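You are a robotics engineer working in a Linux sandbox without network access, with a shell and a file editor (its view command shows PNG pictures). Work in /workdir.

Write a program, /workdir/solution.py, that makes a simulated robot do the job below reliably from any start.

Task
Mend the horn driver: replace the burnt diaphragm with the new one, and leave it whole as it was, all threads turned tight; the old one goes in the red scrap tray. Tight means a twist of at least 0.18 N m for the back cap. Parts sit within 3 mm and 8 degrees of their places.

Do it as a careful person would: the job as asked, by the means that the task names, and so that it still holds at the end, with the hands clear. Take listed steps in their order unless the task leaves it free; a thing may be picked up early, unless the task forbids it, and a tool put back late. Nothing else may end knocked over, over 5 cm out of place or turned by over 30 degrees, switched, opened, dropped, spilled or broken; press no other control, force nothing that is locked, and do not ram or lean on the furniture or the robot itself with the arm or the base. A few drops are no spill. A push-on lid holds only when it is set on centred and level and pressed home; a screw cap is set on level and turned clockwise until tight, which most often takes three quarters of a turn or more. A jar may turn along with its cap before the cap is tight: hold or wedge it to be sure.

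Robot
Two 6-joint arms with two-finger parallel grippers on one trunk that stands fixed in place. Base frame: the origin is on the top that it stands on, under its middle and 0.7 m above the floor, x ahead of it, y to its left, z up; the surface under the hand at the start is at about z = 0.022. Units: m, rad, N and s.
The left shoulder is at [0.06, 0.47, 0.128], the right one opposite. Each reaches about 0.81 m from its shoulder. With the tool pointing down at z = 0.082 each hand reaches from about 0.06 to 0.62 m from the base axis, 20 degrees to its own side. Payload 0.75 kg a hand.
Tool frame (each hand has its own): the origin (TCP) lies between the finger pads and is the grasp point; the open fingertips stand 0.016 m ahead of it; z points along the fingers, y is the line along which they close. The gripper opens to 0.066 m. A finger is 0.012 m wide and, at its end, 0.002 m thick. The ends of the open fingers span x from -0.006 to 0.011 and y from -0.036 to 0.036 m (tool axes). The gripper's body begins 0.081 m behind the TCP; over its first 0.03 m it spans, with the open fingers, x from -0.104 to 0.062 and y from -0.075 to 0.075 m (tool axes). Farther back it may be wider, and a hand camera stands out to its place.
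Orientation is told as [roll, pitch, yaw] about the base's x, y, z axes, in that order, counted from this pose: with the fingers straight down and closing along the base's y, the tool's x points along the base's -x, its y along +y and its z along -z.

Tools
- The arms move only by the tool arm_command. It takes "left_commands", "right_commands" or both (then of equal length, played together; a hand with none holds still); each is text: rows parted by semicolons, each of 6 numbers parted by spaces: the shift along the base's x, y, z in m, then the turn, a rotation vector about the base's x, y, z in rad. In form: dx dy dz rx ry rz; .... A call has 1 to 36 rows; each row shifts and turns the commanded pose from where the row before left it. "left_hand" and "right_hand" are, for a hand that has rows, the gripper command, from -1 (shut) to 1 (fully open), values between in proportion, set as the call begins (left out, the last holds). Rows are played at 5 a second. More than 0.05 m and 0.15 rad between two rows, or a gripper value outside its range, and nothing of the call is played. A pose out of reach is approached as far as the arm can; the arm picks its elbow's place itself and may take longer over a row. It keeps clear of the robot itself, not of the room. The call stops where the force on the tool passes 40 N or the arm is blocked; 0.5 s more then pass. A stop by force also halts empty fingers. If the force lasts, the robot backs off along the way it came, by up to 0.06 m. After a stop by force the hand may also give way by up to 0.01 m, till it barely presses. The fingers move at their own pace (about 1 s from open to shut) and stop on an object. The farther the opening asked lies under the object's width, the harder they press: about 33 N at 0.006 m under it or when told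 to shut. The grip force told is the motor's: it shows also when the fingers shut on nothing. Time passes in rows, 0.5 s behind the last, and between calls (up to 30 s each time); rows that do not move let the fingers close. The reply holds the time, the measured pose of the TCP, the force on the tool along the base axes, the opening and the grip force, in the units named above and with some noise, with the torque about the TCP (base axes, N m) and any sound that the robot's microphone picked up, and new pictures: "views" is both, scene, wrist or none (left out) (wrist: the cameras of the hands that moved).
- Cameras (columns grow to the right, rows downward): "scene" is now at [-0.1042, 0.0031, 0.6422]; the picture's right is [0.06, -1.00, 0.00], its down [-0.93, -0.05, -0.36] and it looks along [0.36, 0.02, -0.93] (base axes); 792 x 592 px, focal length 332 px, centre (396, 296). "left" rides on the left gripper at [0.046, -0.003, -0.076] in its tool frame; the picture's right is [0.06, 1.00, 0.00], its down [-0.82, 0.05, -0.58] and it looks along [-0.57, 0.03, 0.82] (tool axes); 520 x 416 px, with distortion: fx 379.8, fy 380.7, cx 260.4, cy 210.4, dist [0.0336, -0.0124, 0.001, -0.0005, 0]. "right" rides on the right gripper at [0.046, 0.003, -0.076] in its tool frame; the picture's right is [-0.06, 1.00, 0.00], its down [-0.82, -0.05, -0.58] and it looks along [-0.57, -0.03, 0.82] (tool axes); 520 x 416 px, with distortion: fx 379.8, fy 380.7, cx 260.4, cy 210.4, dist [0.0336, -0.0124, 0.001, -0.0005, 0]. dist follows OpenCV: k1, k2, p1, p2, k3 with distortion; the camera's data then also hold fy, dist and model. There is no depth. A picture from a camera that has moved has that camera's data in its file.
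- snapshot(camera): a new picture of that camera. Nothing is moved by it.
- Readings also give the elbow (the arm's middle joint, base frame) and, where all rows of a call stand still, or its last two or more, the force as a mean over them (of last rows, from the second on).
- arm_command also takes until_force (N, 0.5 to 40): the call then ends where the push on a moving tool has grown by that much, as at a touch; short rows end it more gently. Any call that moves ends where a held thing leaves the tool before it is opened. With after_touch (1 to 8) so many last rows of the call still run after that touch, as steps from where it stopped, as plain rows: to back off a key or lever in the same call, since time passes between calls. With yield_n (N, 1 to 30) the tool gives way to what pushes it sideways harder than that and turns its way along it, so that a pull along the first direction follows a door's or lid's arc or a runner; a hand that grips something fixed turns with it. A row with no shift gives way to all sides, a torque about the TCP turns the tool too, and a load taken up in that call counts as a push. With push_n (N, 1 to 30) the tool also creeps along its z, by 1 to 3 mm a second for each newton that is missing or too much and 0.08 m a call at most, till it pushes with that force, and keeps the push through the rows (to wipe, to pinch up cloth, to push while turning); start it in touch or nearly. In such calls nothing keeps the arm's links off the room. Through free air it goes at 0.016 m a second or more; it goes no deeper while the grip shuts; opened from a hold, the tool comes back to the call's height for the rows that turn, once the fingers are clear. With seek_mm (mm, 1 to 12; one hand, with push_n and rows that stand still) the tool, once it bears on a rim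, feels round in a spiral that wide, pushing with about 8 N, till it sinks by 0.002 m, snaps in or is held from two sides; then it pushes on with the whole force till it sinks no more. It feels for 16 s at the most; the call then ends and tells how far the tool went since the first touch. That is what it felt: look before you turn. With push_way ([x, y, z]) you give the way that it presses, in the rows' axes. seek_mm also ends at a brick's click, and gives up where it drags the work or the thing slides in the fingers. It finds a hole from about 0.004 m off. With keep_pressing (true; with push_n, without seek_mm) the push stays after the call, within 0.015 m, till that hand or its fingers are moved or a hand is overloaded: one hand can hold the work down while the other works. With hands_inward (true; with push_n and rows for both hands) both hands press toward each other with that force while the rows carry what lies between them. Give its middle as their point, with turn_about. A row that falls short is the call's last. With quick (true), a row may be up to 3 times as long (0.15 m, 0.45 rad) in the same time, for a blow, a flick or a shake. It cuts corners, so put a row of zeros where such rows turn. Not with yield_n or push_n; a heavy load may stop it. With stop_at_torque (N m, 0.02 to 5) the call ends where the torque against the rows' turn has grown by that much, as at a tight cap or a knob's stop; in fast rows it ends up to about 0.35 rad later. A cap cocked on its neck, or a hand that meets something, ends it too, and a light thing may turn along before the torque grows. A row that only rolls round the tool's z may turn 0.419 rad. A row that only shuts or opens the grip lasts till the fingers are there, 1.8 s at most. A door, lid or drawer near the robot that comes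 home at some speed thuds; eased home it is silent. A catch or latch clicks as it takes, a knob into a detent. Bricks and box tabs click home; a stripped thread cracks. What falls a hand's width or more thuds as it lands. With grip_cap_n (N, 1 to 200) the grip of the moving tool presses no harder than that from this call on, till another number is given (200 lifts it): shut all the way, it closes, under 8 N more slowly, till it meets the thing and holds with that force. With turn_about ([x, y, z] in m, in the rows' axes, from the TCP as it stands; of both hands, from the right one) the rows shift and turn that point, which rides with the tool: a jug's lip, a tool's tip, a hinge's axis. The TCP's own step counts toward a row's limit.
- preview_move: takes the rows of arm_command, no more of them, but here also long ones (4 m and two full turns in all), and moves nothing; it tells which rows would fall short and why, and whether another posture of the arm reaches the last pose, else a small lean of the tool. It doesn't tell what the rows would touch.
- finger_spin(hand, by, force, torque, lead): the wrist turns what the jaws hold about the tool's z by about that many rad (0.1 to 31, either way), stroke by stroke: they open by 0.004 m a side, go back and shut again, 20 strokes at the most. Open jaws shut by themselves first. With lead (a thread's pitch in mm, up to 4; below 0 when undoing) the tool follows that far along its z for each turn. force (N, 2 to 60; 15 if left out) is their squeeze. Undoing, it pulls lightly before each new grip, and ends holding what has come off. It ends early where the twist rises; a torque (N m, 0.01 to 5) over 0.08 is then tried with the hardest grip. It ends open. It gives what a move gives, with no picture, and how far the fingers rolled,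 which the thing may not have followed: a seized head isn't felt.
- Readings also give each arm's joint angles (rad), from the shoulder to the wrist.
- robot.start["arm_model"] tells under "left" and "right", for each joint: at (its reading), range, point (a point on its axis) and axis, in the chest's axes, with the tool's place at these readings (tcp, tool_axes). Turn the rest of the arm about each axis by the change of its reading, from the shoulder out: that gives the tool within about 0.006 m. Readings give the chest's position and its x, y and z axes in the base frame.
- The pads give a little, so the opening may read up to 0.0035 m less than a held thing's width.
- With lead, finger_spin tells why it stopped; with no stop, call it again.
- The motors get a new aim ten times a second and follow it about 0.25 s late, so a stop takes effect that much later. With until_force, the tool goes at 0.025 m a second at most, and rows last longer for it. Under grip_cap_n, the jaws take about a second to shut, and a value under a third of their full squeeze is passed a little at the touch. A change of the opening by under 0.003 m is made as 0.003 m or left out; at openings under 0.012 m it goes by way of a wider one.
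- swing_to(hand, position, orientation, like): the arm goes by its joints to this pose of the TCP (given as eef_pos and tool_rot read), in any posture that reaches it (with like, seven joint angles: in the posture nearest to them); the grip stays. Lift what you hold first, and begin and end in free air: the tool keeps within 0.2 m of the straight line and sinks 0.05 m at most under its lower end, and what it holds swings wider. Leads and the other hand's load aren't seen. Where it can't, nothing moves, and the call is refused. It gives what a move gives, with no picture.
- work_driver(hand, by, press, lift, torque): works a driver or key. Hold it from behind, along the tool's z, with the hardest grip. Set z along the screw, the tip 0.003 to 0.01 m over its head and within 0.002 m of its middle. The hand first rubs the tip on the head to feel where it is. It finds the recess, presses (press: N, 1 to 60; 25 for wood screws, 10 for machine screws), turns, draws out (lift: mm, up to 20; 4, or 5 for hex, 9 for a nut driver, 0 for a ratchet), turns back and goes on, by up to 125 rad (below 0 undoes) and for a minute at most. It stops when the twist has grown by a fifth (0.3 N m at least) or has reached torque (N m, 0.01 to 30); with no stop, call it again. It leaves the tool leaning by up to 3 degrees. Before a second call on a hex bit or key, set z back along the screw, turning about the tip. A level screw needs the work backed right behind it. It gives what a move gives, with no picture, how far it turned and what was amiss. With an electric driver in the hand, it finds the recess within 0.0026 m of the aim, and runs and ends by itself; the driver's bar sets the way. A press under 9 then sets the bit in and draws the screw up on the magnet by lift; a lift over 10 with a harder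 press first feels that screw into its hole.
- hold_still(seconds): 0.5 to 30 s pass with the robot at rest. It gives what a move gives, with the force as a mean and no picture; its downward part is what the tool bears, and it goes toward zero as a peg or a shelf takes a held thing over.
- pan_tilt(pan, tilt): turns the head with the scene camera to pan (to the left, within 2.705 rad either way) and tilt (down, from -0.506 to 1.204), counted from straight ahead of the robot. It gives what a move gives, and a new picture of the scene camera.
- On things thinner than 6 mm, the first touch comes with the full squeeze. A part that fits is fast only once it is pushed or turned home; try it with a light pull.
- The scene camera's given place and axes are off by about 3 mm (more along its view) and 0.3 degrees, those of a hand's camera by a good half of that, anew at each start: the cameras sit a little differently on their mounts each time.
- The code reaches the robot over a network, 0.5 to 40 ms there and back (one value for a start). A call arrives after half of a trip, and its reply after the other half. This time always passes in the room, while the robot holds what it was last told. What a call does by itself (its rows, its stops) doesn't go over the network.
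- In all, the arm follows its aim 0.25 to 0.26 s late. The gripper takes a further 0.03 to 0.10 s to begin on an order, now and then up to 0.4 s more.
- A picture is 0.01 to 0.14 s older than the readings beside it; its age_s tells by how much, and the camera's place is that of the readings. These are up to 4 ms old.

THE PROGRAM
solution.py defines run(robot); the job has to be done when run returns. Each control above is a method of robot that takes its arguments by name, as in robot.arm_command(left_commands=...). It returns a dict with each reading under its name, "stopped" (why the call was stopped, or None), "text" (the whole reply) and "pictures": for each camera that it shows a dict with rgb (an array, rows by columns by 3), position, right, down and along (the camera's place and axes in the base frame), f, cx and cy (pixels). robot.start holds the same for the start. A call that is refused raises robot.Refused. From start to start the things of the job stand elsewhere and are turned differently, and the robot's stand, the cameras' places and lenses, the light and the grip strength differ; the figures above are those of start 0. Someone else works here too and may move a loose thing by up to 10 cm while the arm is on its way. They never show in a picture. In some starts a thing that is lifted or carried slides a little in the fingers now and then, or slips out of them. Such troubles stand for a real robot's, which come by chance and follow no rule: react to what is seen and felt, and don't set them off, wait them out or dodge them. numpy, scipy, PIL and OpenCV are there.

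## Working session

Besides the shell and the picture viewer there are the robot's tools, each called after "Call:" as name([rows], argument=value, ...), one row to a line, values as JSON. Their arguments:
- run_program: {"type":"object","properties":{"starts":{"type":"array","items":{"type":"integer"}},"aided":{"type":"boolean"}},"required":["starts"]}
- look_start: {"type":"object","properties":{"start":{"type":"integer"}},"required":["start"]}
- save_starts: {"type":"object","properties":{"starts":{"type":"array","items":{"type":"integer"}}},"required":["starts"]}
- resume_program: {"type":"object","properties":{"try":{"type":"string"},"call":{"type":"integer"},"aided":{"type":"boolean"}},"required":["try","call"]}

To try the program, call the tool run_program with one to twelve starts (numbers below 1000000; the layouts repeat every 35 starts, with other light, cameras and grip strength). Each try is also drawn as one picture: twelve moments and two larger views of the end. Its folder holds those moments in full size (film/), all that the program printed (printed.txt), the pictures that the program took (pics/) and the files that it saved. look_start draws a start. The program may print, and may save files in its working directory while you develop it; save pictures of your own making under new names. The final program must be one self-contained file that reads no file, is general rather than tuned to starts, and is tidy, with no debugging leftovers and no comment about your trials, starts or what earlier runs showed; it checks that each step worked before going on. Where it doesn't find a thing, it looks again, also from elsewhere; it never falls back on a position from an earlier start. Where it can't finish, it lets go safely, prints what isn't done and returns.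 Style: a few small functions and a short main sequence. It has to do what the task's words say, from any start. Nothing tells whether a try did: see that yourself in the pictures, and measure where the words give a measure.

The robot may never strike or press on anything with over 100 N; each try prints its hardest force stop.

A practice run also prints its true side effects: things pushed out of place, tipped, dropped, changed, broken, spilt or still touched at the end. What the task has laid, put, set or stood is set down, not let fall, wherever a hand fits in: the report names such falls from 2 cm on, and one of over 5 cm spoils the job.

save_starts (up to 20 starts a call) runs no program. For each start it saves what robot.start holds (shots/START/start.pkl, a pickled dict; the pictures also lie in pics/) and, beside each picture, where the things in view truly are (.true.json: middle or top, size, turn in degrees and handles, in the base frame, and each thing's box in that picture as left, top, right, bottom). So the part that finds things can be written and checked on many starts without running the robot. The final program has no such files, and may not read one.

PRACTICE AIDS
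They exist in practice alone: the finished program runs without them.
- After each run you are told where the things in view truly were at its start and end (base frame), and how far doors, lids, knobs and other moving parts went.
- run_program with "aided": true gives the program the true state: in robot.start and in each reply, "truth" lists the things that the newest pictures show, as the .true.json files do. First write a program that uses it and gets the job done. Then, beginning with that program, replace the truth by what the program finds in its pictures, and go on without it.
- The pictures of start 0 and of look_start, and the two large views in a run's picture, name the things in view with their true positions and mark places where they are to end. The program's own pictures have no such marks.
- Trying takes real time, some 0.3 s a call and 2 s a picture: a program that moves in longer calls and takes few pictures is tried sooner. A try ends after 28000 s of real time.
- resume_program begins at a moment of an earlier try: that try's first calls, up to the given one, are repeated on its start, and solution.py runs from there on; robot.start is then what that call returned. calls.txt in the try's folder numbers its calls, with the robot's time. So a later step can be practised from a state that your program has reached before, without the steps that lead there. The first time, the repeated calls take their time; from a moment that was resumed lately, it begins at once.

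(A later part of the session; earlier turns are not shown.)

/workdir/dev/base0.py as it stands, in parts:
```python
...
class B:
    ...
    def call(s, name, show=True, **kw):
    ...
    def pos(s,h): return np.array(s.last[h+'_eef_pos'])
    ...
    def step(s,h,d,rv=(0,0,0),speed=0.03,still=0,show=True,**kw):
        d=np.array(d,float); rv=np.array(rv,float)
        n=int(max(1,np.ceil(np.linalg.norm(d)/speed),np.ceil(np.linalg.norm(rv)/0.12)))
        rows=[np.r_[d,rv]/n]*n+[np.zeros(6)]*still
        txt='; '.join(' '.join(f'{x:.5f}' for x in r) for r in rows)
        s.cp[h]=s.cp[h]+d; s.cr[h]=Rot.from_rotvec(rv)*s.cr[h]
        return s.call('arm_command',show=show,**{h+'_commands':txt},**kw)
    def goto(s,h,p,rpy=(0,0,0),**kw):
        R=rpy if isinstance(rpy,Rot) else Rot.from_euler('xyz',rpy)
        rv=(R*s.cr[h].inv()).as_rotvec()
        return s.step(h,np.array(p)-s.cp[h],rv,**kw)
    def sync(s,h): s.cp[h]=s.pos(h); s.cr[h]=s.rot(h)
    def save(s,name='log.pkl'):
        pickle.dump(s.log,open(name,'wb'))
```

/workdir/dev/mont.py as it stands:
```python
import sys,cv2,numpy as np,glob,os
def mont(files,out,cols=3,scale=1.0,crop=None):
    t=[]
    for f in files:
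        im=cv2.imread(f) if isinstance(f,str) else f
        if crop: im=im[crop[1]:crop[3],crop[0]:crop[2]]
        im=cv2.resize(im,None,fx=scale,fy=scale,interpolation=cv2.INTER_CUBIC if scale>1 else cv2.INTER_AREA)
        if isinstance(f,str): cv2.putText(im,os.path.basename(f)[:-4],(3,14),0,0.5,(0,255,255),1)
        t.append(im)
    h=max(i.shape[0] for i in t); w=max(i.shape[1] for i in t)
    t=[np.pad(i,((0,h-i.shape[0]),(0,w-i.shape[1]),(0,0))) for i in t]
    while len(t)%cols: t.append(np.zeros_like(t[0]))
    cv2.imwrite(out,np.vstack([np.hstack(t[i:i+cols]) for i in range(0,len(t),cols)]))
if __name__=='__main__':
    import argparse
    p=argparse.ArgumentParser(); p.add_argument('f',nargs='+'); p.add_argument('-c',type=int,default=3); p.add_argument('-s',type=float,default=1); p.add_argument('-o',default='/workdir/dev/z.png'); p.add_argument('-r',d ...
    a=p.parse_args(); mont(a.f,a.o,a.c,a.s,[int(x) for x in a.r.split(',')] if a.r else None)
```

Call:
run_program(starts=[0], aided=true)

```text
start 0: the program ran to its end; ended at 49 s after 10 calls; force stops 0; side effects: none; picture: runs/004_start0/film.png
truly, at the start (base frame, m): new diaphragm middle [0.179, 0.133, 0.01], turned -109.0 degrees; back cap middle [0.14, -0.05, 0.067], turned -90.0 degrees; scrap top [0.091, -0.221, 0.004], turned -114.0 degrees; radio volume knob middle [0.341, 0.11, 0.106], turned to 0.0 degrees (shut 0.0, open 270.0); radio tuning knob middle [0.341, 0.133, 0.106], turned to 0.0 degrees (shut 0.0, open 270.0); radio tone knob middle [0.341, 0.156, 0.106], turned to 0.0 degrees (shut 0.0, open 270.0); amplifier board middle [0.356, -0.003, 0.066], turned -90.0 degrees; blue amplifier lead middle [0.401, 0.009, 0.054]; three-inch woofer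 middle [0.399, -0.056, 0.067], turned -78.0 degrees; subwoofer cabinet middle [0.407, -0.373, 0.109], turned -54.0 degrees; small transformer middle [0.468, -0.007, 0.063], turned -132.0 degrees; terminal tag middle [0.364, -0.082, 0.051], turned -40.0 degrees; square speaker box middle [0.405, -0.047, 0.026], turned -90.0 degrees; short cream wire middle [0.409, -0.099, 0.051], turned -90.0 degrees; red crocodile clip middle [0.482, -0.046, 0.053], turned 118.0 degrees; portable radio middle [0.365, 0.196, 0.057], turned -90.0 degrees
truly, at the end (base frame, m): new diaphragm middle [0.179, 0.133, 0.01], turned -109.0 degrees; back cap middle [0.14, -0.05, 0.069], turned -105.0 degrees; scrap top [0.091, -0.221, 0.004], turned -114.0 degrees; horn driver magnet middle [0.14, -0.05, 0.036], turned -90.0 degrees; red scrap tray middle [0.091, -0.221, 0.013], turned -114.0 degrees; right bench drawer middle [0.125, -0.12, -0.103], slid to 0.0 (shut 0.0, open 0.28); radio tone knob middle [0.341, 0.156, 0.106], turned to 0.0 degrees (shut 0.0, open 270.0); amplifier board middle [0.356, -0.003, 0.066], turned -90.0 degrees; white parts tray middle [0.158, 0.181, 0.007], turned -109.0 degrees; radio tuning knob middle [0.341, 0.133, 0.106], turned to 0.0 degrees (shut 0.0, open 270.0); terminal tag middle [0.364, -0.082, 0.051], turned -40.0 degrees; radio volume knob middle [0.341, 0.11, 0.106], turned to 0.0 degrees (shut 0.0, open 270.0); three-inch woofer middle [0.399, -0.056, 0.067], turned -78.0 degrees; portable radio middle [0.365, 0.196, 0.057], turned -90.0 degrees; blue amplifier lead middle [0.401, 0.009, 0.054]; square speaker box middle [0.405, -0.047, 0.026], turned -90.0 degrees
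truly, parts that move: radio volume knob turns from 0 (shut) to 270 (open) degrees: 0 at the start, 0 to 0 on the way, 0 at the end; radio tuning knob turns from 0 (shut) to 270 (open) degrees: 0 at the start, 0 to 0 on the way, 0 at the end; radio tone knob turns from 0 (shut) to 270 (open) degrees: 0 at the start, 0 to 0 on the way, 0 at the end; right bench drawer slides from 0 (shut) to 280 (open) mm: 0 at the start, 0 to 0 on the way, 0 at the end
.179, 0.133, 0.01], 'size': [0.045, 0.045, 0.01], 'yaw': -109.0, 'tilt': 0, 'foot_top_z': [0.005, 0.015]}
     T {'name': 'back cap', 'centre': [0.14, -0.05, 0.067], 'size': [0.06, 0.06, 0.045], 'yaw': -90.0, 'tilt': 0, 'foot_top_z': [0.045, 0.09]}
ring [ 0.13729483 -0.0428755   0.01222732]
7 >> arm_command {'right_hand': -1, 'views': 'wrist'} t 12.9 stopped None
     right cmd [ 0.1386 -0.0426  0.094 ] [ 0.046 -0.045 -0.   ] pos [0.1389, -0.0452, 0.0963] [0.04, -0.057, 0.0] F [0.4, -0.3, 7.8] M [-0.47, 0.02, -0.01] w 0.0406 33.2
     T {'name': 'new diaphragm', 'centre': [0.179, 0.133, 0.01], 'size': [0.045, 0.045, 0.01], 'yaw': -109.0, 'tilt': 0, 'foot_top_z': [0.005, 0.015]}
     T {'name': 'back cap', 'centre': [0.14, -0.05, 0.067], 'size': [0.06, 0.06, 0.045], 'yaw': -90.0, 'tilt': 0, 'foot_top_z': [0.045, 0.09]}
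8 >> finger_spin {'hand': 'right', 'by': -6.0, 'force': 30, 'lead': -2} t 49.1 stopped None
     right cmd [ 0.1386 -0.0426  0.094 ] [ 0.046 -0.045 -0.   ] pos [0.134, -0.0422, 0.0978] [-0.049, 0.054, 2.824] F [0.5, 3.8, 1.2] M [-0.13, 0.06, -0.06] w 0.066 0.1
     # fingers rolled: -6.004
     # strokes: 3
     T {'name': 'new diaphragm', 'centre': [0.179, 0.133, 0.01], 'size': [0.045, 0.045, 0.01], 'yaw': -109.0, 'tilt': 0, 'foot_top_z': [0.005, 0.015]}
     T {'name': 'back cap', 'centre': [0.14, -0.05, 0.069], 'size': [0.06, 0.06, 0.045], 'yaw': -105.0, 'tilt': 0, 'foot_top_z': [0.047, 0.092]}
9 >> snapshot {'camera': 'right'} t None stopped None
     right cmd [ 0.1386 -0.0426  0.094 ] [ 0.046 -0.045 -0.   ] pos [0.134, -0.0422, 0.0978] [-0.049, 0.054, 2.824] F [0.5, 3.8, 1.2] M [-0.13, 0.06, -0.06] w 0.066 0.1
     # taken
     T {'name': 'new diaphragm', 'centre': [0.179, 0.133, 0.01], 'size': [0.045, 0.045, 0.01], 'yaw': -109.0, 'tilt': 0, 'foot_top_z': [0.005, 0.015]}
     T {'name': 'back cap', 'centre': [0.14, -0.05, 0.069], 'size': [0.06, 0.06, 0.045], 'yaw': -105.0, 'tilt': 0, 'foot_top_z': [0.047, 0.092]}
10 >> snapshot {'camera': 'scene'} t None stopped None
     right cmd [ 0.1386 -0.0426  0.094 ] [ 0.046 -0.045 -0.   ] pos [0.134, -0.0422, 0.0978] [-0.049, 0.054, 2.824] F [0.5, 3.8, 1.2] M [-0.13, 0.06, -0.06] w 0.066 0.1
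     # taken
     T {'name': 'new diaphragm', 'centre': [0.179, 0.133, 0.01], 'size': [0.045, 0.045, 0.01], 'yaw': -109.0, 'tilt': 0, 'foot_top_z': [0.005, 0.015]}
     T {'name': 'back cap', 'centre': [0.14, -0.05, 0.069], 'size': [0.06, 0.06, 0.045], 'yaw': -105.0, 'tilt': 0, 'foot_top_z': [0.047, 0.092]}
```

```bash
cd /workdir; grep -v '     T' runs/004_start0/printed.txt | head -24; cd runs/004_start0/pics; ls *.png;  python3 /workdir/dev/mont.py 00[3-9]_right.png 01*_right.png -c 3 2>/dev/null || python3 /workdir/dev/mont.py 00[3-9]_right.png -c 3
cd /workdir; cat dev/base0.py > solution.py; cat >> solution.py <<'E'
def run(robot):
    b=B(robot)
    o=b.call('finger_spin',hand='right',by=-14.0,force=30,lead=-2)
    b.call('snapshot',camera='right')
    b.sync('right')
    b.step('right',[0,0,0.04],speed=0.01,views='both')
    b.save()
E
```

```text
1 >> arm_command {} t 2.6 stopped None
     left cmd [0.17 0.25 0.22] [-0.  0.  0.] pos [0.1721, 0.2471, 0.2268] [-0.007, -0.007, 0.0] F [2.3, -2.8, 1.2] M [-0.14, -0.02, -0.02] w 0.066 0.1
2 >> arm_command {} t 4.7 stopped None
     right cmd [ 0.18 -0.15  0.26] [-0.  0. -0.] pos [0.1787, -0.1525, 0.2586] [-0.009, 0.0, 0.005] F [-1.6, -3.8, -2.6] M [0.0, 0.04, 0.0] w 0.066 0.0
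3 >> arm_command {'views': 'wrist'} t 6.7 stopped None
     right cmd [ 0.1  -0.05  0.2 ] [ 0.046 -0.045  0.   ] pos [0.0992, -0.0524, 0.198] [0.031, -0.058, 0.005] F [-0.8, -5.3, -1.2] M [-0.13, 0.05, 0.03] w 0.066 0.0
4 >> arm_command {'views': 'wrist'} t 8.0 stopped None
     right cmd [ 0.11 -0.05  0.15] [ 0.046 -0.045 -0.   ] pos [0.1079, -0.0487, 0.1523] [0.047, -0.058, 0.002] F [0.1, 0.2, 1.8] M [-0.11, 0.07, -0.04] w 0.066 0.1
ring [ 0.14081448 -0.04132905  0.01234479]
5 >> arm_command {'views': 'wrist'} t 9.4 stopped None
     right cmd [ 0.1408 -0.0413  0.12  ] [ 0.046 -0.045 -0.   ] pos [0.1393, -0.0425, 0.124] [0.046, -0.059, 0.0] F [-0.7, 0.6, 2.3] M [-0.11, -0.06, 0.0] w 0.066 0.1
ring [ 0.13860939 -0.04264115  0.01219452]
6 >> arm_command {'views': 'wrist'} t 10.9 stopped None
     right cmd [ 0.1386 -0.0426  0.094 ] [ 0.046 -0.045 -0.   ] pos [0.1388, -0.0433, 0.0973] [0.047, -0.059, 0.002] F [0.1, 1.3, 2.2] M [-0.12, -0.04, 0.0] w 0.066 0.2
ring [ 0.13729483 -0.0428755   0.01222732]
7 >> arm_command {'right_hand': -1, 'views': 'wrist'} t 12.9 stopped None
     right cmd [ 0.1386 -0.0426  0.094 ] [ 0.046 -0.045 -0.   ] pos [0.1389, -0.0452, 0.0963] [0.04, -0.057, 0.0] F [0.4, -0.3, 7.8] M [-0.47, 0.02, -0.01] w 0.0406 33.2
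8 >> finger_spin {'hand': 'right', 'by': -6.0, 'force': 30, 'lead': -2} t 49.1 stopped None
     right cmd [ 0.1386 -0.0426  0.094 ] [ 0.046 -0.045 -0.   ] pos [0.134, -0.0422, 0.0978] [-0.049, 0.054, 2.824] F [0.5, 3.8, 1.2] M [-0.13, 0.06, -0.06] w 0.066 0.1
     # fingers rolled: -6.004
     # strokes: 3
9 >> snapshot {'camera': 'right'} t None stopped None
     right cmd [ 0.1386 -0.0426  0.094 ] [ 0.046 -0.045 -0.   ] pos [0.134, -0.0422, 0.0978] [-0.049, 0.054, 2.824] F [0.5, 3.8, 1.2] M [-0.13, 0.06, -0.06] w 0.066 0.1
     # taken
000_left.png
000_right.png
000_scene.png
003_right.png
005_right.png
006_right.png
007_right.png
008_right.png
012_right.png
013_scene.png
```

View /workdir/dev/z.png

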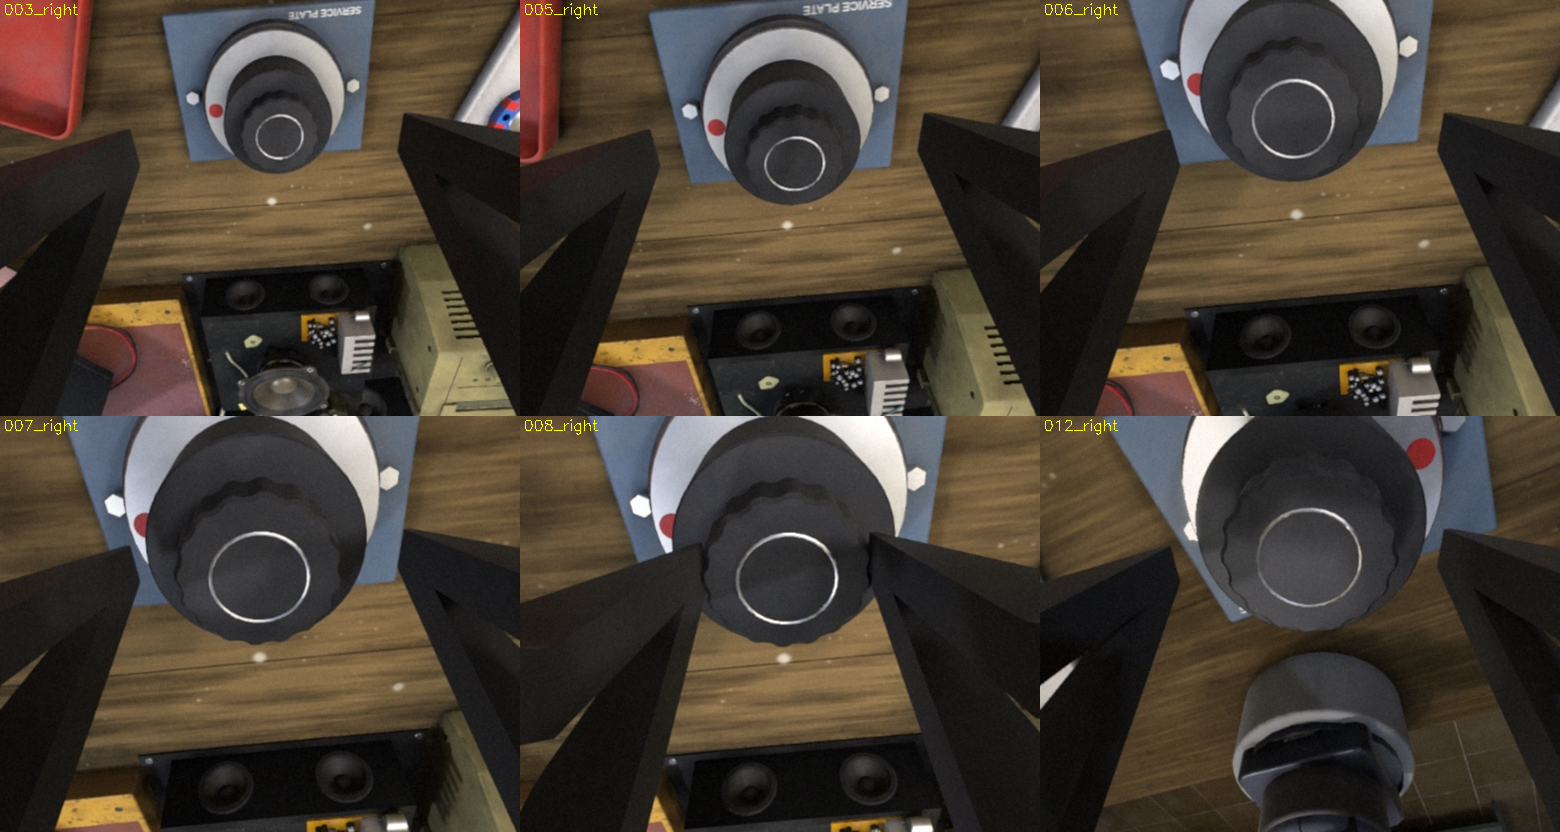

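Call:
resume_program(try="004_start0", call=8, aided=true)

```text
start 0: the program ran to its end; ended at 125 s after 3 calls; force stops 0; side effects: none; picture: runs/005_start0/film.png
truly, at the start (base frame, m): new diaphragm middle [0.179, 0.133, 0.01], turned -109.0 degrees; back cap middle [0.14, -0.05, 0.067], turned -90.0 degrees; scrap top [0.091, -0.221, 0.004], turned -114.0 degrees; radio volume knob middle [0.341, 0.11, 0.106], turned to 0.0 degrees (shut 0.0, open 270.0); radio tuning knob middle [0.341, 0.133, 0.106], turned to 0.0 degrees (shut 0.0, open 270.0); radio tone knob middle [0.341, 0.156, 0.106], turned to 0.0 degrees (shut 0.0, open 270.0); amplifier board middle [0.356, -0.003, 0.066], turned -90.0 degrees; blue amplifier lead middle [0.401, 0.009, 0.054]; three-inch woofer middle [0.399, -0.056, 0.067], turned -78.0 degrees; subwoofer cabinet middle [0.407, -0.373, 0.109], turned -54.0 degrees; small transformer middle [0.468, -0.007, 0.063], turned -132.0 degrees; terminal tag middle [0.364, -0.082, 0.051], turned -40.0 degrees; square speaker box middle [0.405, -0.047, 0.026], turned -90.0 degrees; short cream wire middle [0.409, -0.099, 0.051], turned -90.0 degrees; red crocodile clip middle [0.482, -0.046, 0.053], turned 118.0 degrees; portable radio middle [0.365, 0.196, 0.057], turned -90.0 degrees
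truly, at the end (base frame, m): new diaphragm middle [0.179, 0.133, 0.01], turned -109.0 degrees; back cap middle [0.14, -0.05, 0.072], turned -25.0 degrees; scrap top [0.091, -0.221, 0.004], turned -114.0 degrees; horn driver magnet middle [0.14, -0.05, 0.036], turned -90.0 degrees; red scrap tray middle [0.091, -0.221, 0.013], turned -114.0 degrees; radio tone knob middle [0.341, 0.156, 0.106], turned to 0.0 degrees (shut 0.0, open 270.0); white parts tray middle [0.158, 0.181, 0.007], turned -109.0 degrees; amplifier board middle [0.356, -0.003, 0.066], turned -90.0 degrees; radio tuning knob middle [0.341, 0.133, 0.106], turned to 0.0 degrees (shut 0.0, open 270.0); terminal tag middle [0.364, -0.082, 0.051], turned -40.0 degrees; radio volume knob middle [0.341, 0.11, 0.106], turned to 0.0 degrees (shut 0.0, open 270.0); right bench drawer middle [0.125, -0.12, -0.103], slid to 0.0 (shut 0.0, open 0.28); three-inch woofer middle [0.399, -0.056, 0.067], turned -78.0 degrees; portable radio middle [0.365, 0.196, 0.057], turned -90.0 degrees; blue amplifier lead middle [0.401, 0.009, 0.054]; short cream wire middle [0.409, -0.099, 0.051], turned -90.0 degrees
truly, parts that move: radio volume knob turns from 0 (shut) to 270 (open) degrees: 0 at the start, 0 to 0 on the way, 0 at the end; radio tuning knob turns from 0 (shut) to 270 (open) degrees: 0 at the start, 0 to 0 on the way, 0 at the end; radio tone knob turns from 0 (shut) to 270 (open) degrees: 0 at the start, 0 to 0 on the way, 0 at the end; right bench drawer slides from 0 (shut) to 280 (open) mm: 0 at the start, 0 to 0 on the way, 0 at the end
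1 >> finger_spin {'hand': 'right', 'by': -14.0, 'force': 30, 'lead': -2} t 123.1 stopped the grip shut on nothing
     right cmd [ 0.134  -0.0425  0.0978] [-0.049  0.054  2.824] pos [0.1412, -0.0407, 0.1073] [-0.019, -0.082, 0.855] F [-0.3, 1.9, 2.6] M [-0.16, -0.02, 0.0] w 0.0 25.0
     # fingers rolled: -7.505
     # strokes: 3
     # stopped: the grip shut on nothing
     T {'name': 'new diaphragm', 'centre': [0.179, 0.133, 0.01], 'size': [0.045, 0.045, 0.01], 'yaw': -109.0, 'tilt': 0, 'foot_top_z': [0.005, 0.015]}
     T {'name': 'back cap', 'centre': [0.14, -0.05, 0.072], 'size': [0.06, 0.06, 0.045], 'yaw': -25.0, 'tilt': 0, 'foot_top_z': [0.049, 0.094]}
2 >> snapshot {'camera': 'right'} t None stopped None
     right cmd [ 0.134  -0.0425  0.0978] [-0.049  0.054  2.824] pos [0.1412, -0.0407, 0.1073] [-0.019, -0.082, 0.855] F [-0.3, 1.9, 2.6] M [-0.16, -0.02, 0.0] w 0.0 25.0
     # taken
     T {'name': 'new diaphragm', 'centre': [0.179, 0.133, 0.01], 'size': [0.045, 0.045, 0.01], 'yaw': -109.0, 'tilt': 0, 'foot_top_z': [0.005, 0.015]}
     T {'name': 'back cap', 'centre': [0.14, -0.05, 0.072], 'size': [0.06, 0.06, 0.045], 'yaw': -25.0, 'tilt': 0, 'foot_top_z': [0.049, 0.094]}
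3 >> arm_command {'views': 'both'} t 124.5 stopped None
     right cmd [ 0.1412 -0.0407  0.1473] [-0.019 -0.082  0.855] pos [0.1395, -0.0423, 0.1358] [-0.035, -0.059, 0.857] F [0.3, 0.1, -3.2] M [0.13, -0.04, 0.02] w 0.0 25.5
     T {'name': 'new diaphragm', 'centre': [0.179, 0.133, 0.01], 'size': [0.045, 0.045, 0.01], 'yaw': -109.0, 'tilt': 0, 'foot_top_z': [0.005, 0.015]}
     T {'name': 'back cap', 'centre': [0.14, -0.05, 0.072], 'size': [0.06, 0.06, 0.045], 'yaw': -25.0, 'tilt': 0, 'foot_top_z': [0.049, 0.094]}
```

```bash
cd /workdir/runs/005_start0; ls pics film; python3 /workdir/dev/mont.py pics/*right.png -c 3
```

```text
film:
00_0s.png
01_7s.png
02_7s.png
03_13s.png
04_13s.png
05_49s.png
06_49s.png
07_123s.png
08_123s.png
09_125s.png
10_125s.png
11_125s.png

pics:
015_right.json
015_right.png
016_right.json
016_right.png
016_scene.json
016_scene.png
```

View /workdir/runs/005_start0/film.png

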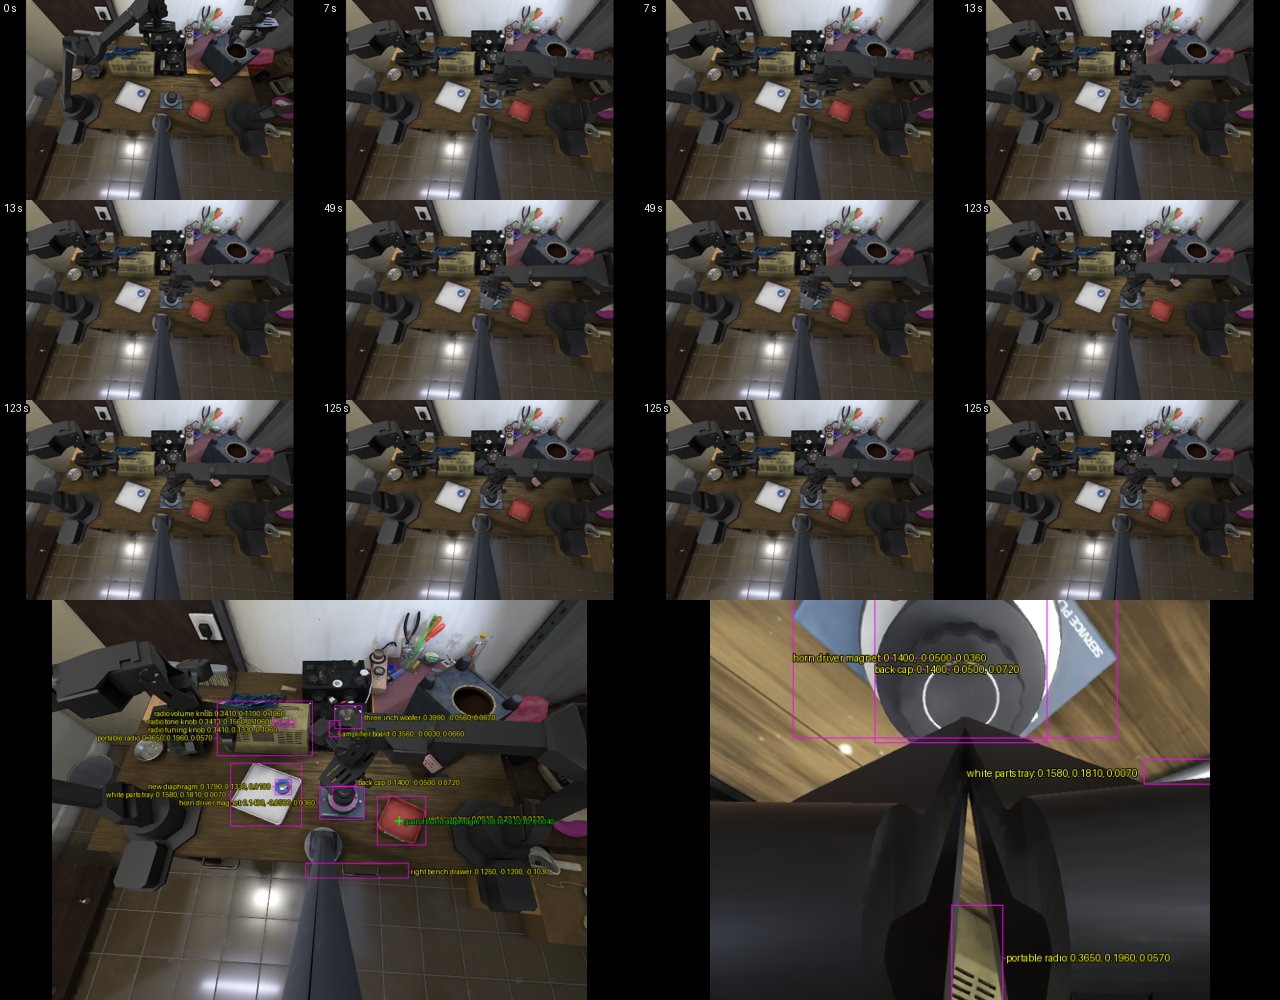

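```bash
cd /workdir; cat > dev/geo.py <<'E'
import cv2,numpy as np,json
from scipy.optimize import least_squares
from scipy.spatial.transform import Rotation as Rot
from scipy.ndimage import map_coordinates, gaussian_filter
def load(f):
    f=f.replace('.png','')
    j=json.load(open(f+'.json')); j['rgb']=cv2.imread(f+'.png')[:,:,::-1].copy(); return j
def pose0(p):
    R=np.array([p['right'],p['down'],p['along']]).T
    return Rot.from_matrix(R).as_matrix(), np.array(p['position'],float)
def proj(p,R,t,P):
    c=(np.atleast_2d(P)-t)@R; x=c[:,0]/c[:,2]; y=c[:,1]/c[:,2]
    k1,k2,p1,p2,k3=p.get('dist',[0]*5); r=x*x+y*y; s=1+k1*r+k2*r*r+k3*r**3
    return np.c_[p['f']*(x*s+2*p1*x*y+p2*(r+2*x*x))+p['cx'], p.get('fy',p['f'])*(y*s+p1*(r+2*y*y)+2*p2*x*y)+p['cy']]
def rays(p,R,uv):
    K=np.array([[p['f'],0,p['cx']],[0,p.get('fy',p['f']),p['cy']],[0,0,1]])
    n=cv2.undistortPoints(np.array(uv,float).reshape(-1,1,2),K,np.array(p.get('dist',[0]*5),float)).reshape(-1,2)
    return np.c_[n,np.ones(len(n))]@R.T
def plane(p,R,t,uv,z):
    r=rays(p,R,uv); return t+r*((z-t[2])/r[:,2])[:,None]
def circ(c,r,z,n=120):
    a=np.linspace(0,2*np.pi,n,endpoint=False); return np.c_[c[0]+r*np.cos(a),c[1]+r*np.sin(a),np.full(n,z)]
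def draw(p,R,t,curves,s=3,crop=None):
    im=cv2.resize(p['rgb'][:,:,::-1],None,fx=s,fy=s,interpolation=cv2.INTER_CUBIC)
    for P,col in curves:
        for u in proj(p,R,t,P):
            if abs(u).max()<3000: cv2.circle(im,(int(round((u[0]+.5)*s-.5)),int(round((u[1]+.5)*s-.5))),1,col,-1)
    if crop: im=im[crop[1]*s:crop[3]*s,crop[0]*s:crop[2]*s]
    return im
E
cat > dev/g2.py <<'E'
import sys; sys.path.insert(0,'dev')
from geo import *
from mont import mont
files=['runs/004_start0/pics/003_right','runs/004_start0/pics/005_right','runs/004_start0/pics/006_right','runs/004_start0/pics/007_right','runs/003_start0/pics/008_right','runs/003_start0/pics/010_right','runs/003_start0/pics/011_right']
C=np.array([0.14,-0.05])
names=['zp','zb','yb','zt','rt','rr','yd','zr']
g0=dict(zp=0.006,zb=0.010,yb=0.055,zt=0.04,rt=0.042,rr=0.012,yd=0.036,zr=0.09)
# seeds: bolt-, bolt+, dot, ring, far corners
seeds=[[(193,98),(353,86),(216,111),(279,137),(191,161),(360,149)],
[(170,111),(362,94),(196,128),(275,164),(172,183),(369,166)],
[(130,70),(368,46),None,(254,118),(141,164),(378,141)],
[(115,90),(389,63),None,(259,161),(133,189),(395,165)],
[(202,82),(366,71),(225,91),(288,110),(199,149),(373,139)],
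[(172,100),(365,83),(196,112),(272,141),(173,175),(375,160)],
[(158,82),(396,61),None,(284,126),(162,176),None]]
pics=[load(f) for f in files]
def pts(g): return [[C[0],C[1]-g['yb'],g['zb']],[C[0],C[1]+g['yb'],g['zb']],[C[0],C[1]-g['yd'],g['zt']],[*C,g['zr']],[C[0]+.05,C[1]-.065,g['zp']],[C[0]+.05,C[1]+.065,g['zp']]]
def P(p,x):
    R,t=pose0(p); return Rot.from_rotvec(x[:3]).as_matrix()@R,t+x[3:]
X=[]
for p,s in zip(pics,seeds):
    k=[i for i in range(6) if s[i]]
    f=least_squares(lambda x:np.r_[(proj(p,*P(p,x),np.array(pts(g0))[k])-np.array([s[i] for i in k])).ravel(),x*5],np.zeros(6)); X.append(f.x); print(f.x.round(4),np.abs(f.fun).max())
def line(a,b,n=40): return np.array(a)+np.linspace(0.03,0.97,n)[:,None]*(np.array(b)-a)
def curves(g):
    cs=[[C[0]-.05,C[1]-.065,g['zp']],[C[0]+.05,C[1]-.065,g['zp']],[C[0]+.05,C[1]+.065,g['zp']],[C[0]-.05,C[1]+.065,g['zp']]]
    return [line(cs[0],cs[1]),line(cs[1],cs[2]),line(cs[2],cs[3]),circ(C,g['rt'],g['zt']),circ(C,g['rr'],g['zr'],60)]
def chan(p):
    f=p['rgb'].astype(float); g=f.mean(2); b=(f[...,2]-f[...,0])
    return [gaussian_filter(b,.7)]*3+[gaussian_filter(g,.7),gaussian_filter(g,.7)]
def search(p,x,g,w):
    out=[]
    for i,(c,im) in enumerate(zip(curves(g),chan(p))):
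        u=proj(p,*P(p,x),c); t=np.gradient(u,axis=0); n=np.c_[t[:,1],-t[:,0]]; n/=np.linalg.norm(n,axis=1)[:,None]
        cen=proj(p,*P(p,x),[[*C,c[0,2]]])[0]; n*=np.sign(((u-cen)*n).sum(1))[:,None]
        s=np.arange(-w,w+.01,.25); q=u[:,None]+n[:,None]*s[None,:,None]
        S=lambda d: map_coordinates(im,[(q+d*n[:,None])[...,1],(q+d*n[:,None])[...,0]],order=1,cval=np.nan)
        r=(S(-1)-S(1)) if i<4 else S(0)-(S(-2)+S(2))/2
        ok=~np.isnan(r).any(1); r=np.nan_to_num(r); j=r.argmax(1); ok&=(r.max(1)>(15 if i!=3 else 35))&(j>0)&(j<len(s)-1)
        out.append((ok,u+n*s[j][:,None],n))
    return out
def blob(p,u,kind):
    f=p['rgb'].astype(float); im=f.min(2) if kind<2 else f[...,0]-f[...,1]
    x,y=int(u[0]),int(u[1]); c=np.median(im[y-2:y+3,x-2:x+3]); m=(im>(c+(75 if kind<2 else 0))/2).astype(np.uint8)
    n,l,st,ce=cv2.connectedComponentsWithStats(m); return ce[l[y,x]] if st[l[y,x],4]<700 else None
blobs=[[blob(p,s[i],i) if s[i] else None for i in range(3)] for p,s in zip(pics,seeds)]
g=dict(g0); free=['zp','zb','yb','zt','rt','rr','yd']
for w in (8,5,3,2,2):
    M=[search(p,x,g,w) for p,x in zip(pics,X)]
    def res(v):
        gg={**g,**dict(zip(free,v[:len(free)]))}; o=[]
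        for k,p in enumerate(pics):
            x=v[len(free)+6*k:][:6]
            for c,(ok,q,n) in zip(curves(gg),M[k]): o.append(((proj(p,*P(p,x),c)-q)*n).sum(1)[ok])
            for i in range(3):
                if blobs[k][i] is not None: o.append(3*(proj(p,*P(p,x),[pts(gg)[i]])[0]-blobs[k][i]))
        return np.concatenate(o)
    f=least_squares(res,np.r_[[g[n] for n in free],np.ravel(X)],loss='soft_l1',f_scale=.4,x_scale=1e-3)
    g.update(zip(free,f.x)); X=f.x[len(free):].reshape(-1,6); print({k:round(v,4) for k,v in g.items()},np.median(abs(f.fun)))
print(X.round(4))
ims=[draw(p,*P(p,x),[(c,(0,255,0)) for c in curves(g)]+[(circ(C,.03,z),(0,0,255)) for z in (.045,.076)]+[(circ(C,.02,z),(255,255,0)) for z in (.076,.09)],3,(100,0,420,240)) for p,x in zip(pics,X)]
mont([ims[0],ims[1],ims[3],ims[5]],'dev/z.png',2,0.8)
E
python3 dev/g2.py
```

```text
[-0.0119  0.084  -0.0156  0.0143 -0.0054  0.0023] 0.8225810792684882
[-0.0073  0.0845 -0.0215  0.0133 -0.0058  0.0014] 1.5338410628951635
[-0.0017  0.0871 -0.0276  0.0133 -0.0062 -0.0004] 1.1079309226774399
[-0.0075  0.0897 -0.0292  0.0127 -0.0051  0.0002] 3.424640708926546
[-0.0041  0.08   -0.0115  0.0142 -0.0089  0.0017] 0.574772332448191
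[-0.0056  0.0827 -0.0212  0.013  -0.0059  0.0011] 1.294639154834755
[-0.0044  0.0846 -0.0211  0.0127 -0.0054 -0.0001] 0.4230441035166666
{'zp': np.float64(0.0131), 'zb': np.float64(0.0178), 'yb': np.float64(0.0543), 'zt': np.float64(0.0438), 'rt': np.float64(0.0427), 'rr': np.float64(0.012), 'yd': np.float64(0.0369), 'zr': 0.09} 0.2052212217414775
{'zp': np.float64(0.0129), 'zb': np.float64(0.0178), 'yb': np.float64(0.0542), 'zt': np.float64(0.0439), 'rt': np.float64(0.0426), 'rr': np.float64(0.012), 'yd': np.float64(0.0368), 'zr': 0.09} 0.227747250416363
{'zp': np.float64(0.0129), 'zb': np.float64(0.0178), 'yb': np.float64(0.0542), 'zt': np.float64(0.0439), 'rt': np.float64(0.0426), 'rr': np.float64(0.012), 'yd': np.float64(0.0368), 'zr': 0.09} 0.2420225041521552
{'zp': np.float64(0.013), 'zb': np.float64(0.0179), 'yb': np.float64(0.0542), 'zt': np.float64(0.0439), 'rt': np.float64(0.0426), 'rr': np.float64(0.012), 'yd': np.float64(0.0368), 'zr': 0.09} 0.2437617509553544
{'zp': np.float64(0.0129), 'zb': np.float64(0.0178), 'yb': np.float64(0.0542), 'zt': np.float64(0.0438), 'rt': np.float64(0.0426), 'rr': np.float64(0.012), 'yd': np.float64(0.0368), 'zr': 0.09} 0.245200009446658
[[-0.0043  0.0503 -0.0154  0.0072 -0.0071  0.002 ]
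 [-0.0034  0.0477 -0.0204  0.0067 -0.0065  0.0019]
 [-0.001   0.0478 -0.0239  0.0068 -0.0061  0.0018]
 [-0.0008  0.047  -0.0253  0.0068 -0.0059  0.0019]
 [-0.0025  0.0518 -0.0112  0.0076 -0.0091  0.0033]
 [-0.002   0.0493 -0.0174  0.0063 -0.0066  0.0035]
 [ 0.0006  0.0487 -0.0213  0.0065 -0.0057  0.0034]]
```

View /workdir/dev/z.png

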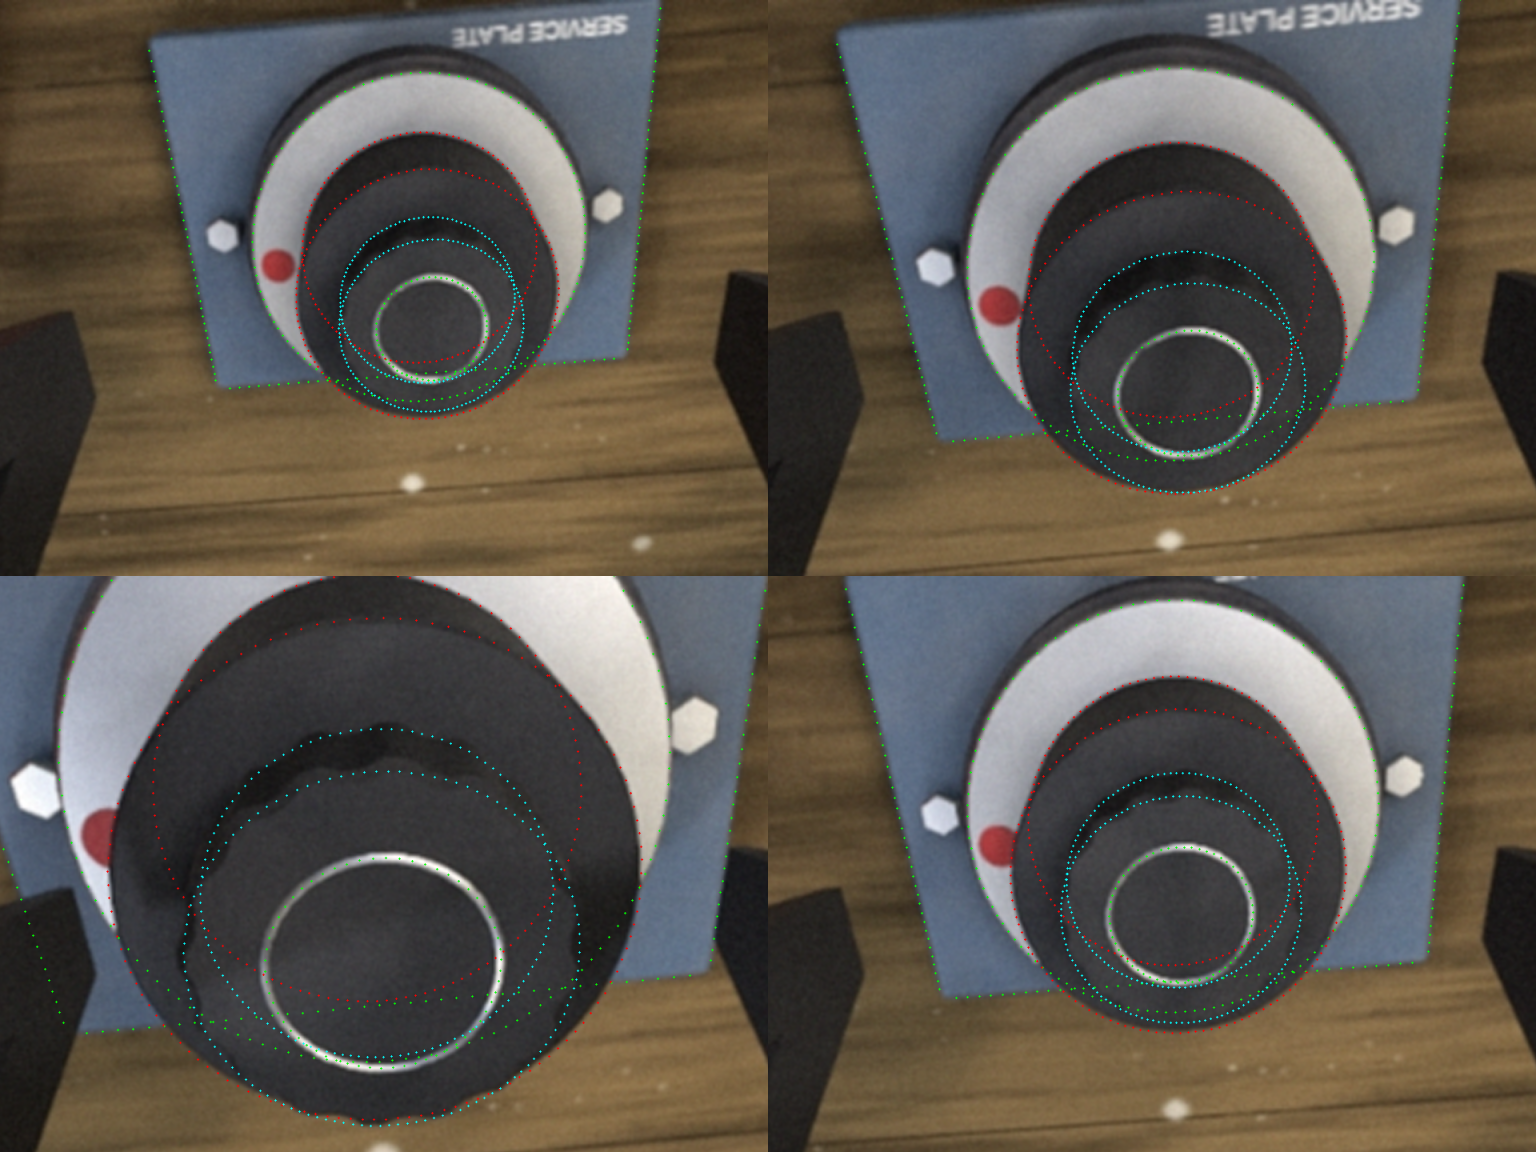

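```bash
cd /workdir; cat dev/base0.py > solution.py; cat >> solution.py <<'E'
def run(robot):
    b=B(robot)
    h='right'
    T=Rot.from_rotvec([0,-0.040,0])
    Y=lambda a: T*Rot.from_rotvec([0,0,a])
    def yawto(a0,a1,dz=0,**kw):
        b.step(h,[0,0,dz],T.apply([0,0,a1-a0]),**kw)
    b.goto('left',[0.17,0.25,0.22])
    b.goto(h,[0.18,-0.15,0.26])
    b.goto(h,[0.137,-0.044,0.14],T,still=2)
    yawto(0,-1.2,views='wrist',still=2)
    for a in (-1.2,-0.4,0.4,1.2):
        yawto(a,a+0.8,views='wrist',still=2)
    yawto(2.0,-1.2)
    z=0.091
    b.step(h,[0,0,z-0.14],speed=0.01,still=2,views='wrist')
    for k in range(9):
        b.step(h,[0,0,0],right_hand=-1,still=3)
        yawto(-1.2,1.94,dz=0.001)
        z0=b.pos(h)[2]
        b.step(h,[0,0,0.010],speed=0.002,still=2,views='wrist')
        if b.pos(h)[2]-z0>0.005 and b.last['right_contact_force'][2]>-7: break
        b.step(h,[0,0,-0.010],speed=0.005)
        b.step(h,[0,0,0],right_hand=0.8,still=2)
        yawto(1.94,-1.2)
    b.step(h,[0,0,0.05],speed=0.01,still=2,views='both')
    yawto(1.94,0,views='both')
    b.save()
E
```

```text
(no output)
```

Call:
run_program(starts=[0], aided=true)

```text
start 0: the program ran to its end; ended at 193 s after 66 calls; force stops 0; side effects: none; picture: runs/006_start0/film.png
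truly, at the start (base frame, m): new diaphragm middle [0.179, 0.133, 0.01], turned -109.0 degrees; back cap middle [0.14, -0.05, 0.067], turned -90.0 degrees; scrap top [0.091, -0.221, 0.004], turned -114.0 degrees; radio volume knob middle [0.341, 0.11, 0.106], turned to 0.0 degrees (shut 0.0, open 270.0); radio tuning knob middle [0.341, 0.133, 0.106], turned to 0.0 degrees (shut 0.0, open 270.0); radio tone knob middle [0.341, 0.156, 0.106], turned to 0.0 degrees (shut 0.0, open 270.0); amplifier board middle [0.356, -0.003, 0.066], turned -90.0 degrees; blue amplifier lead middle [0.401, 0.009, 0.054]; three-inch woofer middle [0.399, -0.056, 0.067], turned -78.0 degrees; subwoofer cabinet middle [0.407, -0.373, 0.109], turned -54.0 degrees; small transformer middle [0.468, -0.007, 0.063], turned -132.0 degrees; terminal tag middle [0.364, -0.082, 0.051], turned -40.0 degrees; square speaker box middle [0.405, -0.047, 0.026], turned -90.0 degrees; short cream wire middle [0.409, -0.099, 0.051], turned -90.0 degrees; red crocodile clip middle [0.482, -0.046, 0.053], turned 118.0 degrees; portable radio middle [0.365, 0.196, 0.057], turned -90.0 degrees
truly, at the end (base frame, m): new diaphragm middle [0.179, 0.133, 0.01], turned -109.0 degrees; back cap middle [0.132, -0.052, 0.071], turned -168.0 degrees; scrap top [0.091, -0.221, 0.004], turned -114.0 degrees; horn driver magnet middle [0.132, -0.052, 0.036], turned -90.0 degrees; red scrap tray middle [0.091, -0.221, 0.013], turned -114.0 degrees; radio tone knob middle [0.341, 0.156, 0.106], turned to 0.0 degrees (shut 0.0, open 270.0); white parts tray middle [0.158, 0.181, 0.007], turned -109.0 degrees; amplifier board middle [0.356, -0.003, 0.066], turned -90.0 degrees; radio tuning knob middle [0.341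, 0.133, 0.106], turned to 0.0 degrees (shut 0.0, open 270.0); terminal tag middle [0.364, -0.082, 0.051], turned -40.0 degrees; radio volume knob middle [0.341, 0.11, 0.106], turned to 0.0 degrees (shut 0.0, open 270.0); right bench drawer middle [0.125, -0.12, -0.103], slid to 0.0 (shut 0.0, open 0.28); three-inch woofer middle [0.399, -0.056, 0.067], turned -78.0 degrees; portable radio middle [0.365, 0.196, 0.057], turned -90.0 degrees; blue amplifier lead middle [0.401, 0.009, 0.054]; short cream wire middle [0.409, -0.099, 0.051], turned -90.0 degrees
truly, parts that move: radio volume knob turns from 0 (shut) to 270 (open) degrees: 0 at the start, 0 to 0 on the way, 0 at the end; radio tuning knob turns from 0 (shut) to 270 (open) degrees: 0 at the start, 0 to 0 on the way, 0 at the end; radio tone knob turns from 0 (shut) to 270 (open) degrees: 0 at the start, 0 to 0 on the way, 0 at the end; right bench drawer slides from 0 (shut) to 280 (open) mm: 0 at the start, 0 to 0 on the way, 0 at the end
', 'centre': [0.179, 0.133, 0.01], 'size': [0.045, 0.045, 0.01], 'yaw': -109.0, 'tilt': 0, 'foot_top_z': [0.005, 0.015]}
     T {'name': 'back cap', 'centre': [0.133, -0.052, 0.072], 'size': [0.06, 0.06, 0.045], 'yaw': -27.0, 'tilt': 1, 'foot_top_z': [0.049, 0.095]}
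63 >> arm_command {'right_hand': 0.8} t 183.3 stopped None
     right cmd [ 0.137 -0.044  0.1  ] [-0.037  0.014  1.94 ] pos [0.1243, -0.043, 0.0935] [-0.017, 0.005, 1.963] F [-4.2, -0.6, 8.1] M [-0.01, -0.15, -0.05] w 0.0586 0.1
     T {'name': 'new diaphragm', 'centre': [0.179, 0.133, 0.01], 'size': [0.045, 0.045, 0.01], 'yaw': -109.0, 'tilt': 0, 'foot_top_z': [0.005, 0.015]}
     T {'name': 'back cap', 'centre': [0.132, -0.052, 0.072], 'size': [0.06, 0.06, 0.045], 'yaw': -14.0, 'tilt': 0, 'foot_top_z': [0.049, 0.094]}
64 >> arm_command {} t 189.3 stopped None
     right cmd [ 0.137 -0.044  0.1  ] [ 0.037 -0.014 -1.2  ] pos [0.1363, -0.0478, 0.0923] [0.038, -0.042, -1.197] F [0.1, -5.9, 3.2] M [0.02, 0.21, -0.02] w 0.0595 0.5
     T {'name': 'new diaphragm', 'centre': [0.179, 0.133, 0.01], 'size': [0.045, 0.045, 0.01], 'yaw': -109.0, 'tilt': 0, 'foot_top_z': [0.005, 0.015]}
     T {'name': 'back cap', 'centre': [0.132, -0.052, 0.071], 'size': [0.06, 0.06, 0.045], 'yaw': -168.0, 'tilt': 0, 'foot_top_z': [0.048, 0.094]}
65 >> arm_command {'views': 'both'} t 191.2 stopped None
     right cmd [ 0.137 -0.044  0.15 ] [ 0.037 -0.014 -1.2  ] pos [0.136, -0.0474, 0.1294] [0.03, -0.066, -1.201] F [0.5, 1.7, -1.6] M [0.07, 0.04, 0.01] w 0.0595 0.1
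     T {'name': 'new diaphragm', 'centre': [0.179, 0.133, 0.01], 'size': [0.045, 0.045, 0.01], 'yaw': -109.0, 'tilt': 0, 'foot_top_z': [0.005, 0.015]}
     T {'name': 'back cap', 'centre': [0.132, -0.052, 0.071], 'size': [0.06, 0.06, 0.045], 'yaw': -168.0, 'tilt': 0, 'foot_top_z': [0.049, 0.094]}
66 >> arm_command {'views': 'both'} t 192.8 stopped None
     right cmd [ 0.137 -0.044  0.15 ] [ 0.    0.04 -3.14] pos [0.1376, -0.0469, 0.1326] [0.044, -0.044, -1.637] F [-0.9, -1.1, -2.2] M [0.08, -0.09, 0.0] w 0.0595 0.1
     # right hand out of reach, approached as far as the arm can: row 5 (row 5: joint 6 at its end (1 is at the shoulder); short by 0.002 m and 0.122 rad)
     T {'name': 'new diaphragm', 'centre': [0.179, 0.133, 0.01], 'size': [0.045, 0.045, 0.01], 'yaw': -109.0, 'tilt': 0, 'foot_top_z': [0.005, 0.015]}
     T {'name': 'back cap', 'centre': [0.132, -0.052, 0.071], 'size': [0.06, 0.06, 0.045], 'yaw': -168.0, 'tilt': 0, 'foot_top_z': [0.049, 0.094]}
```

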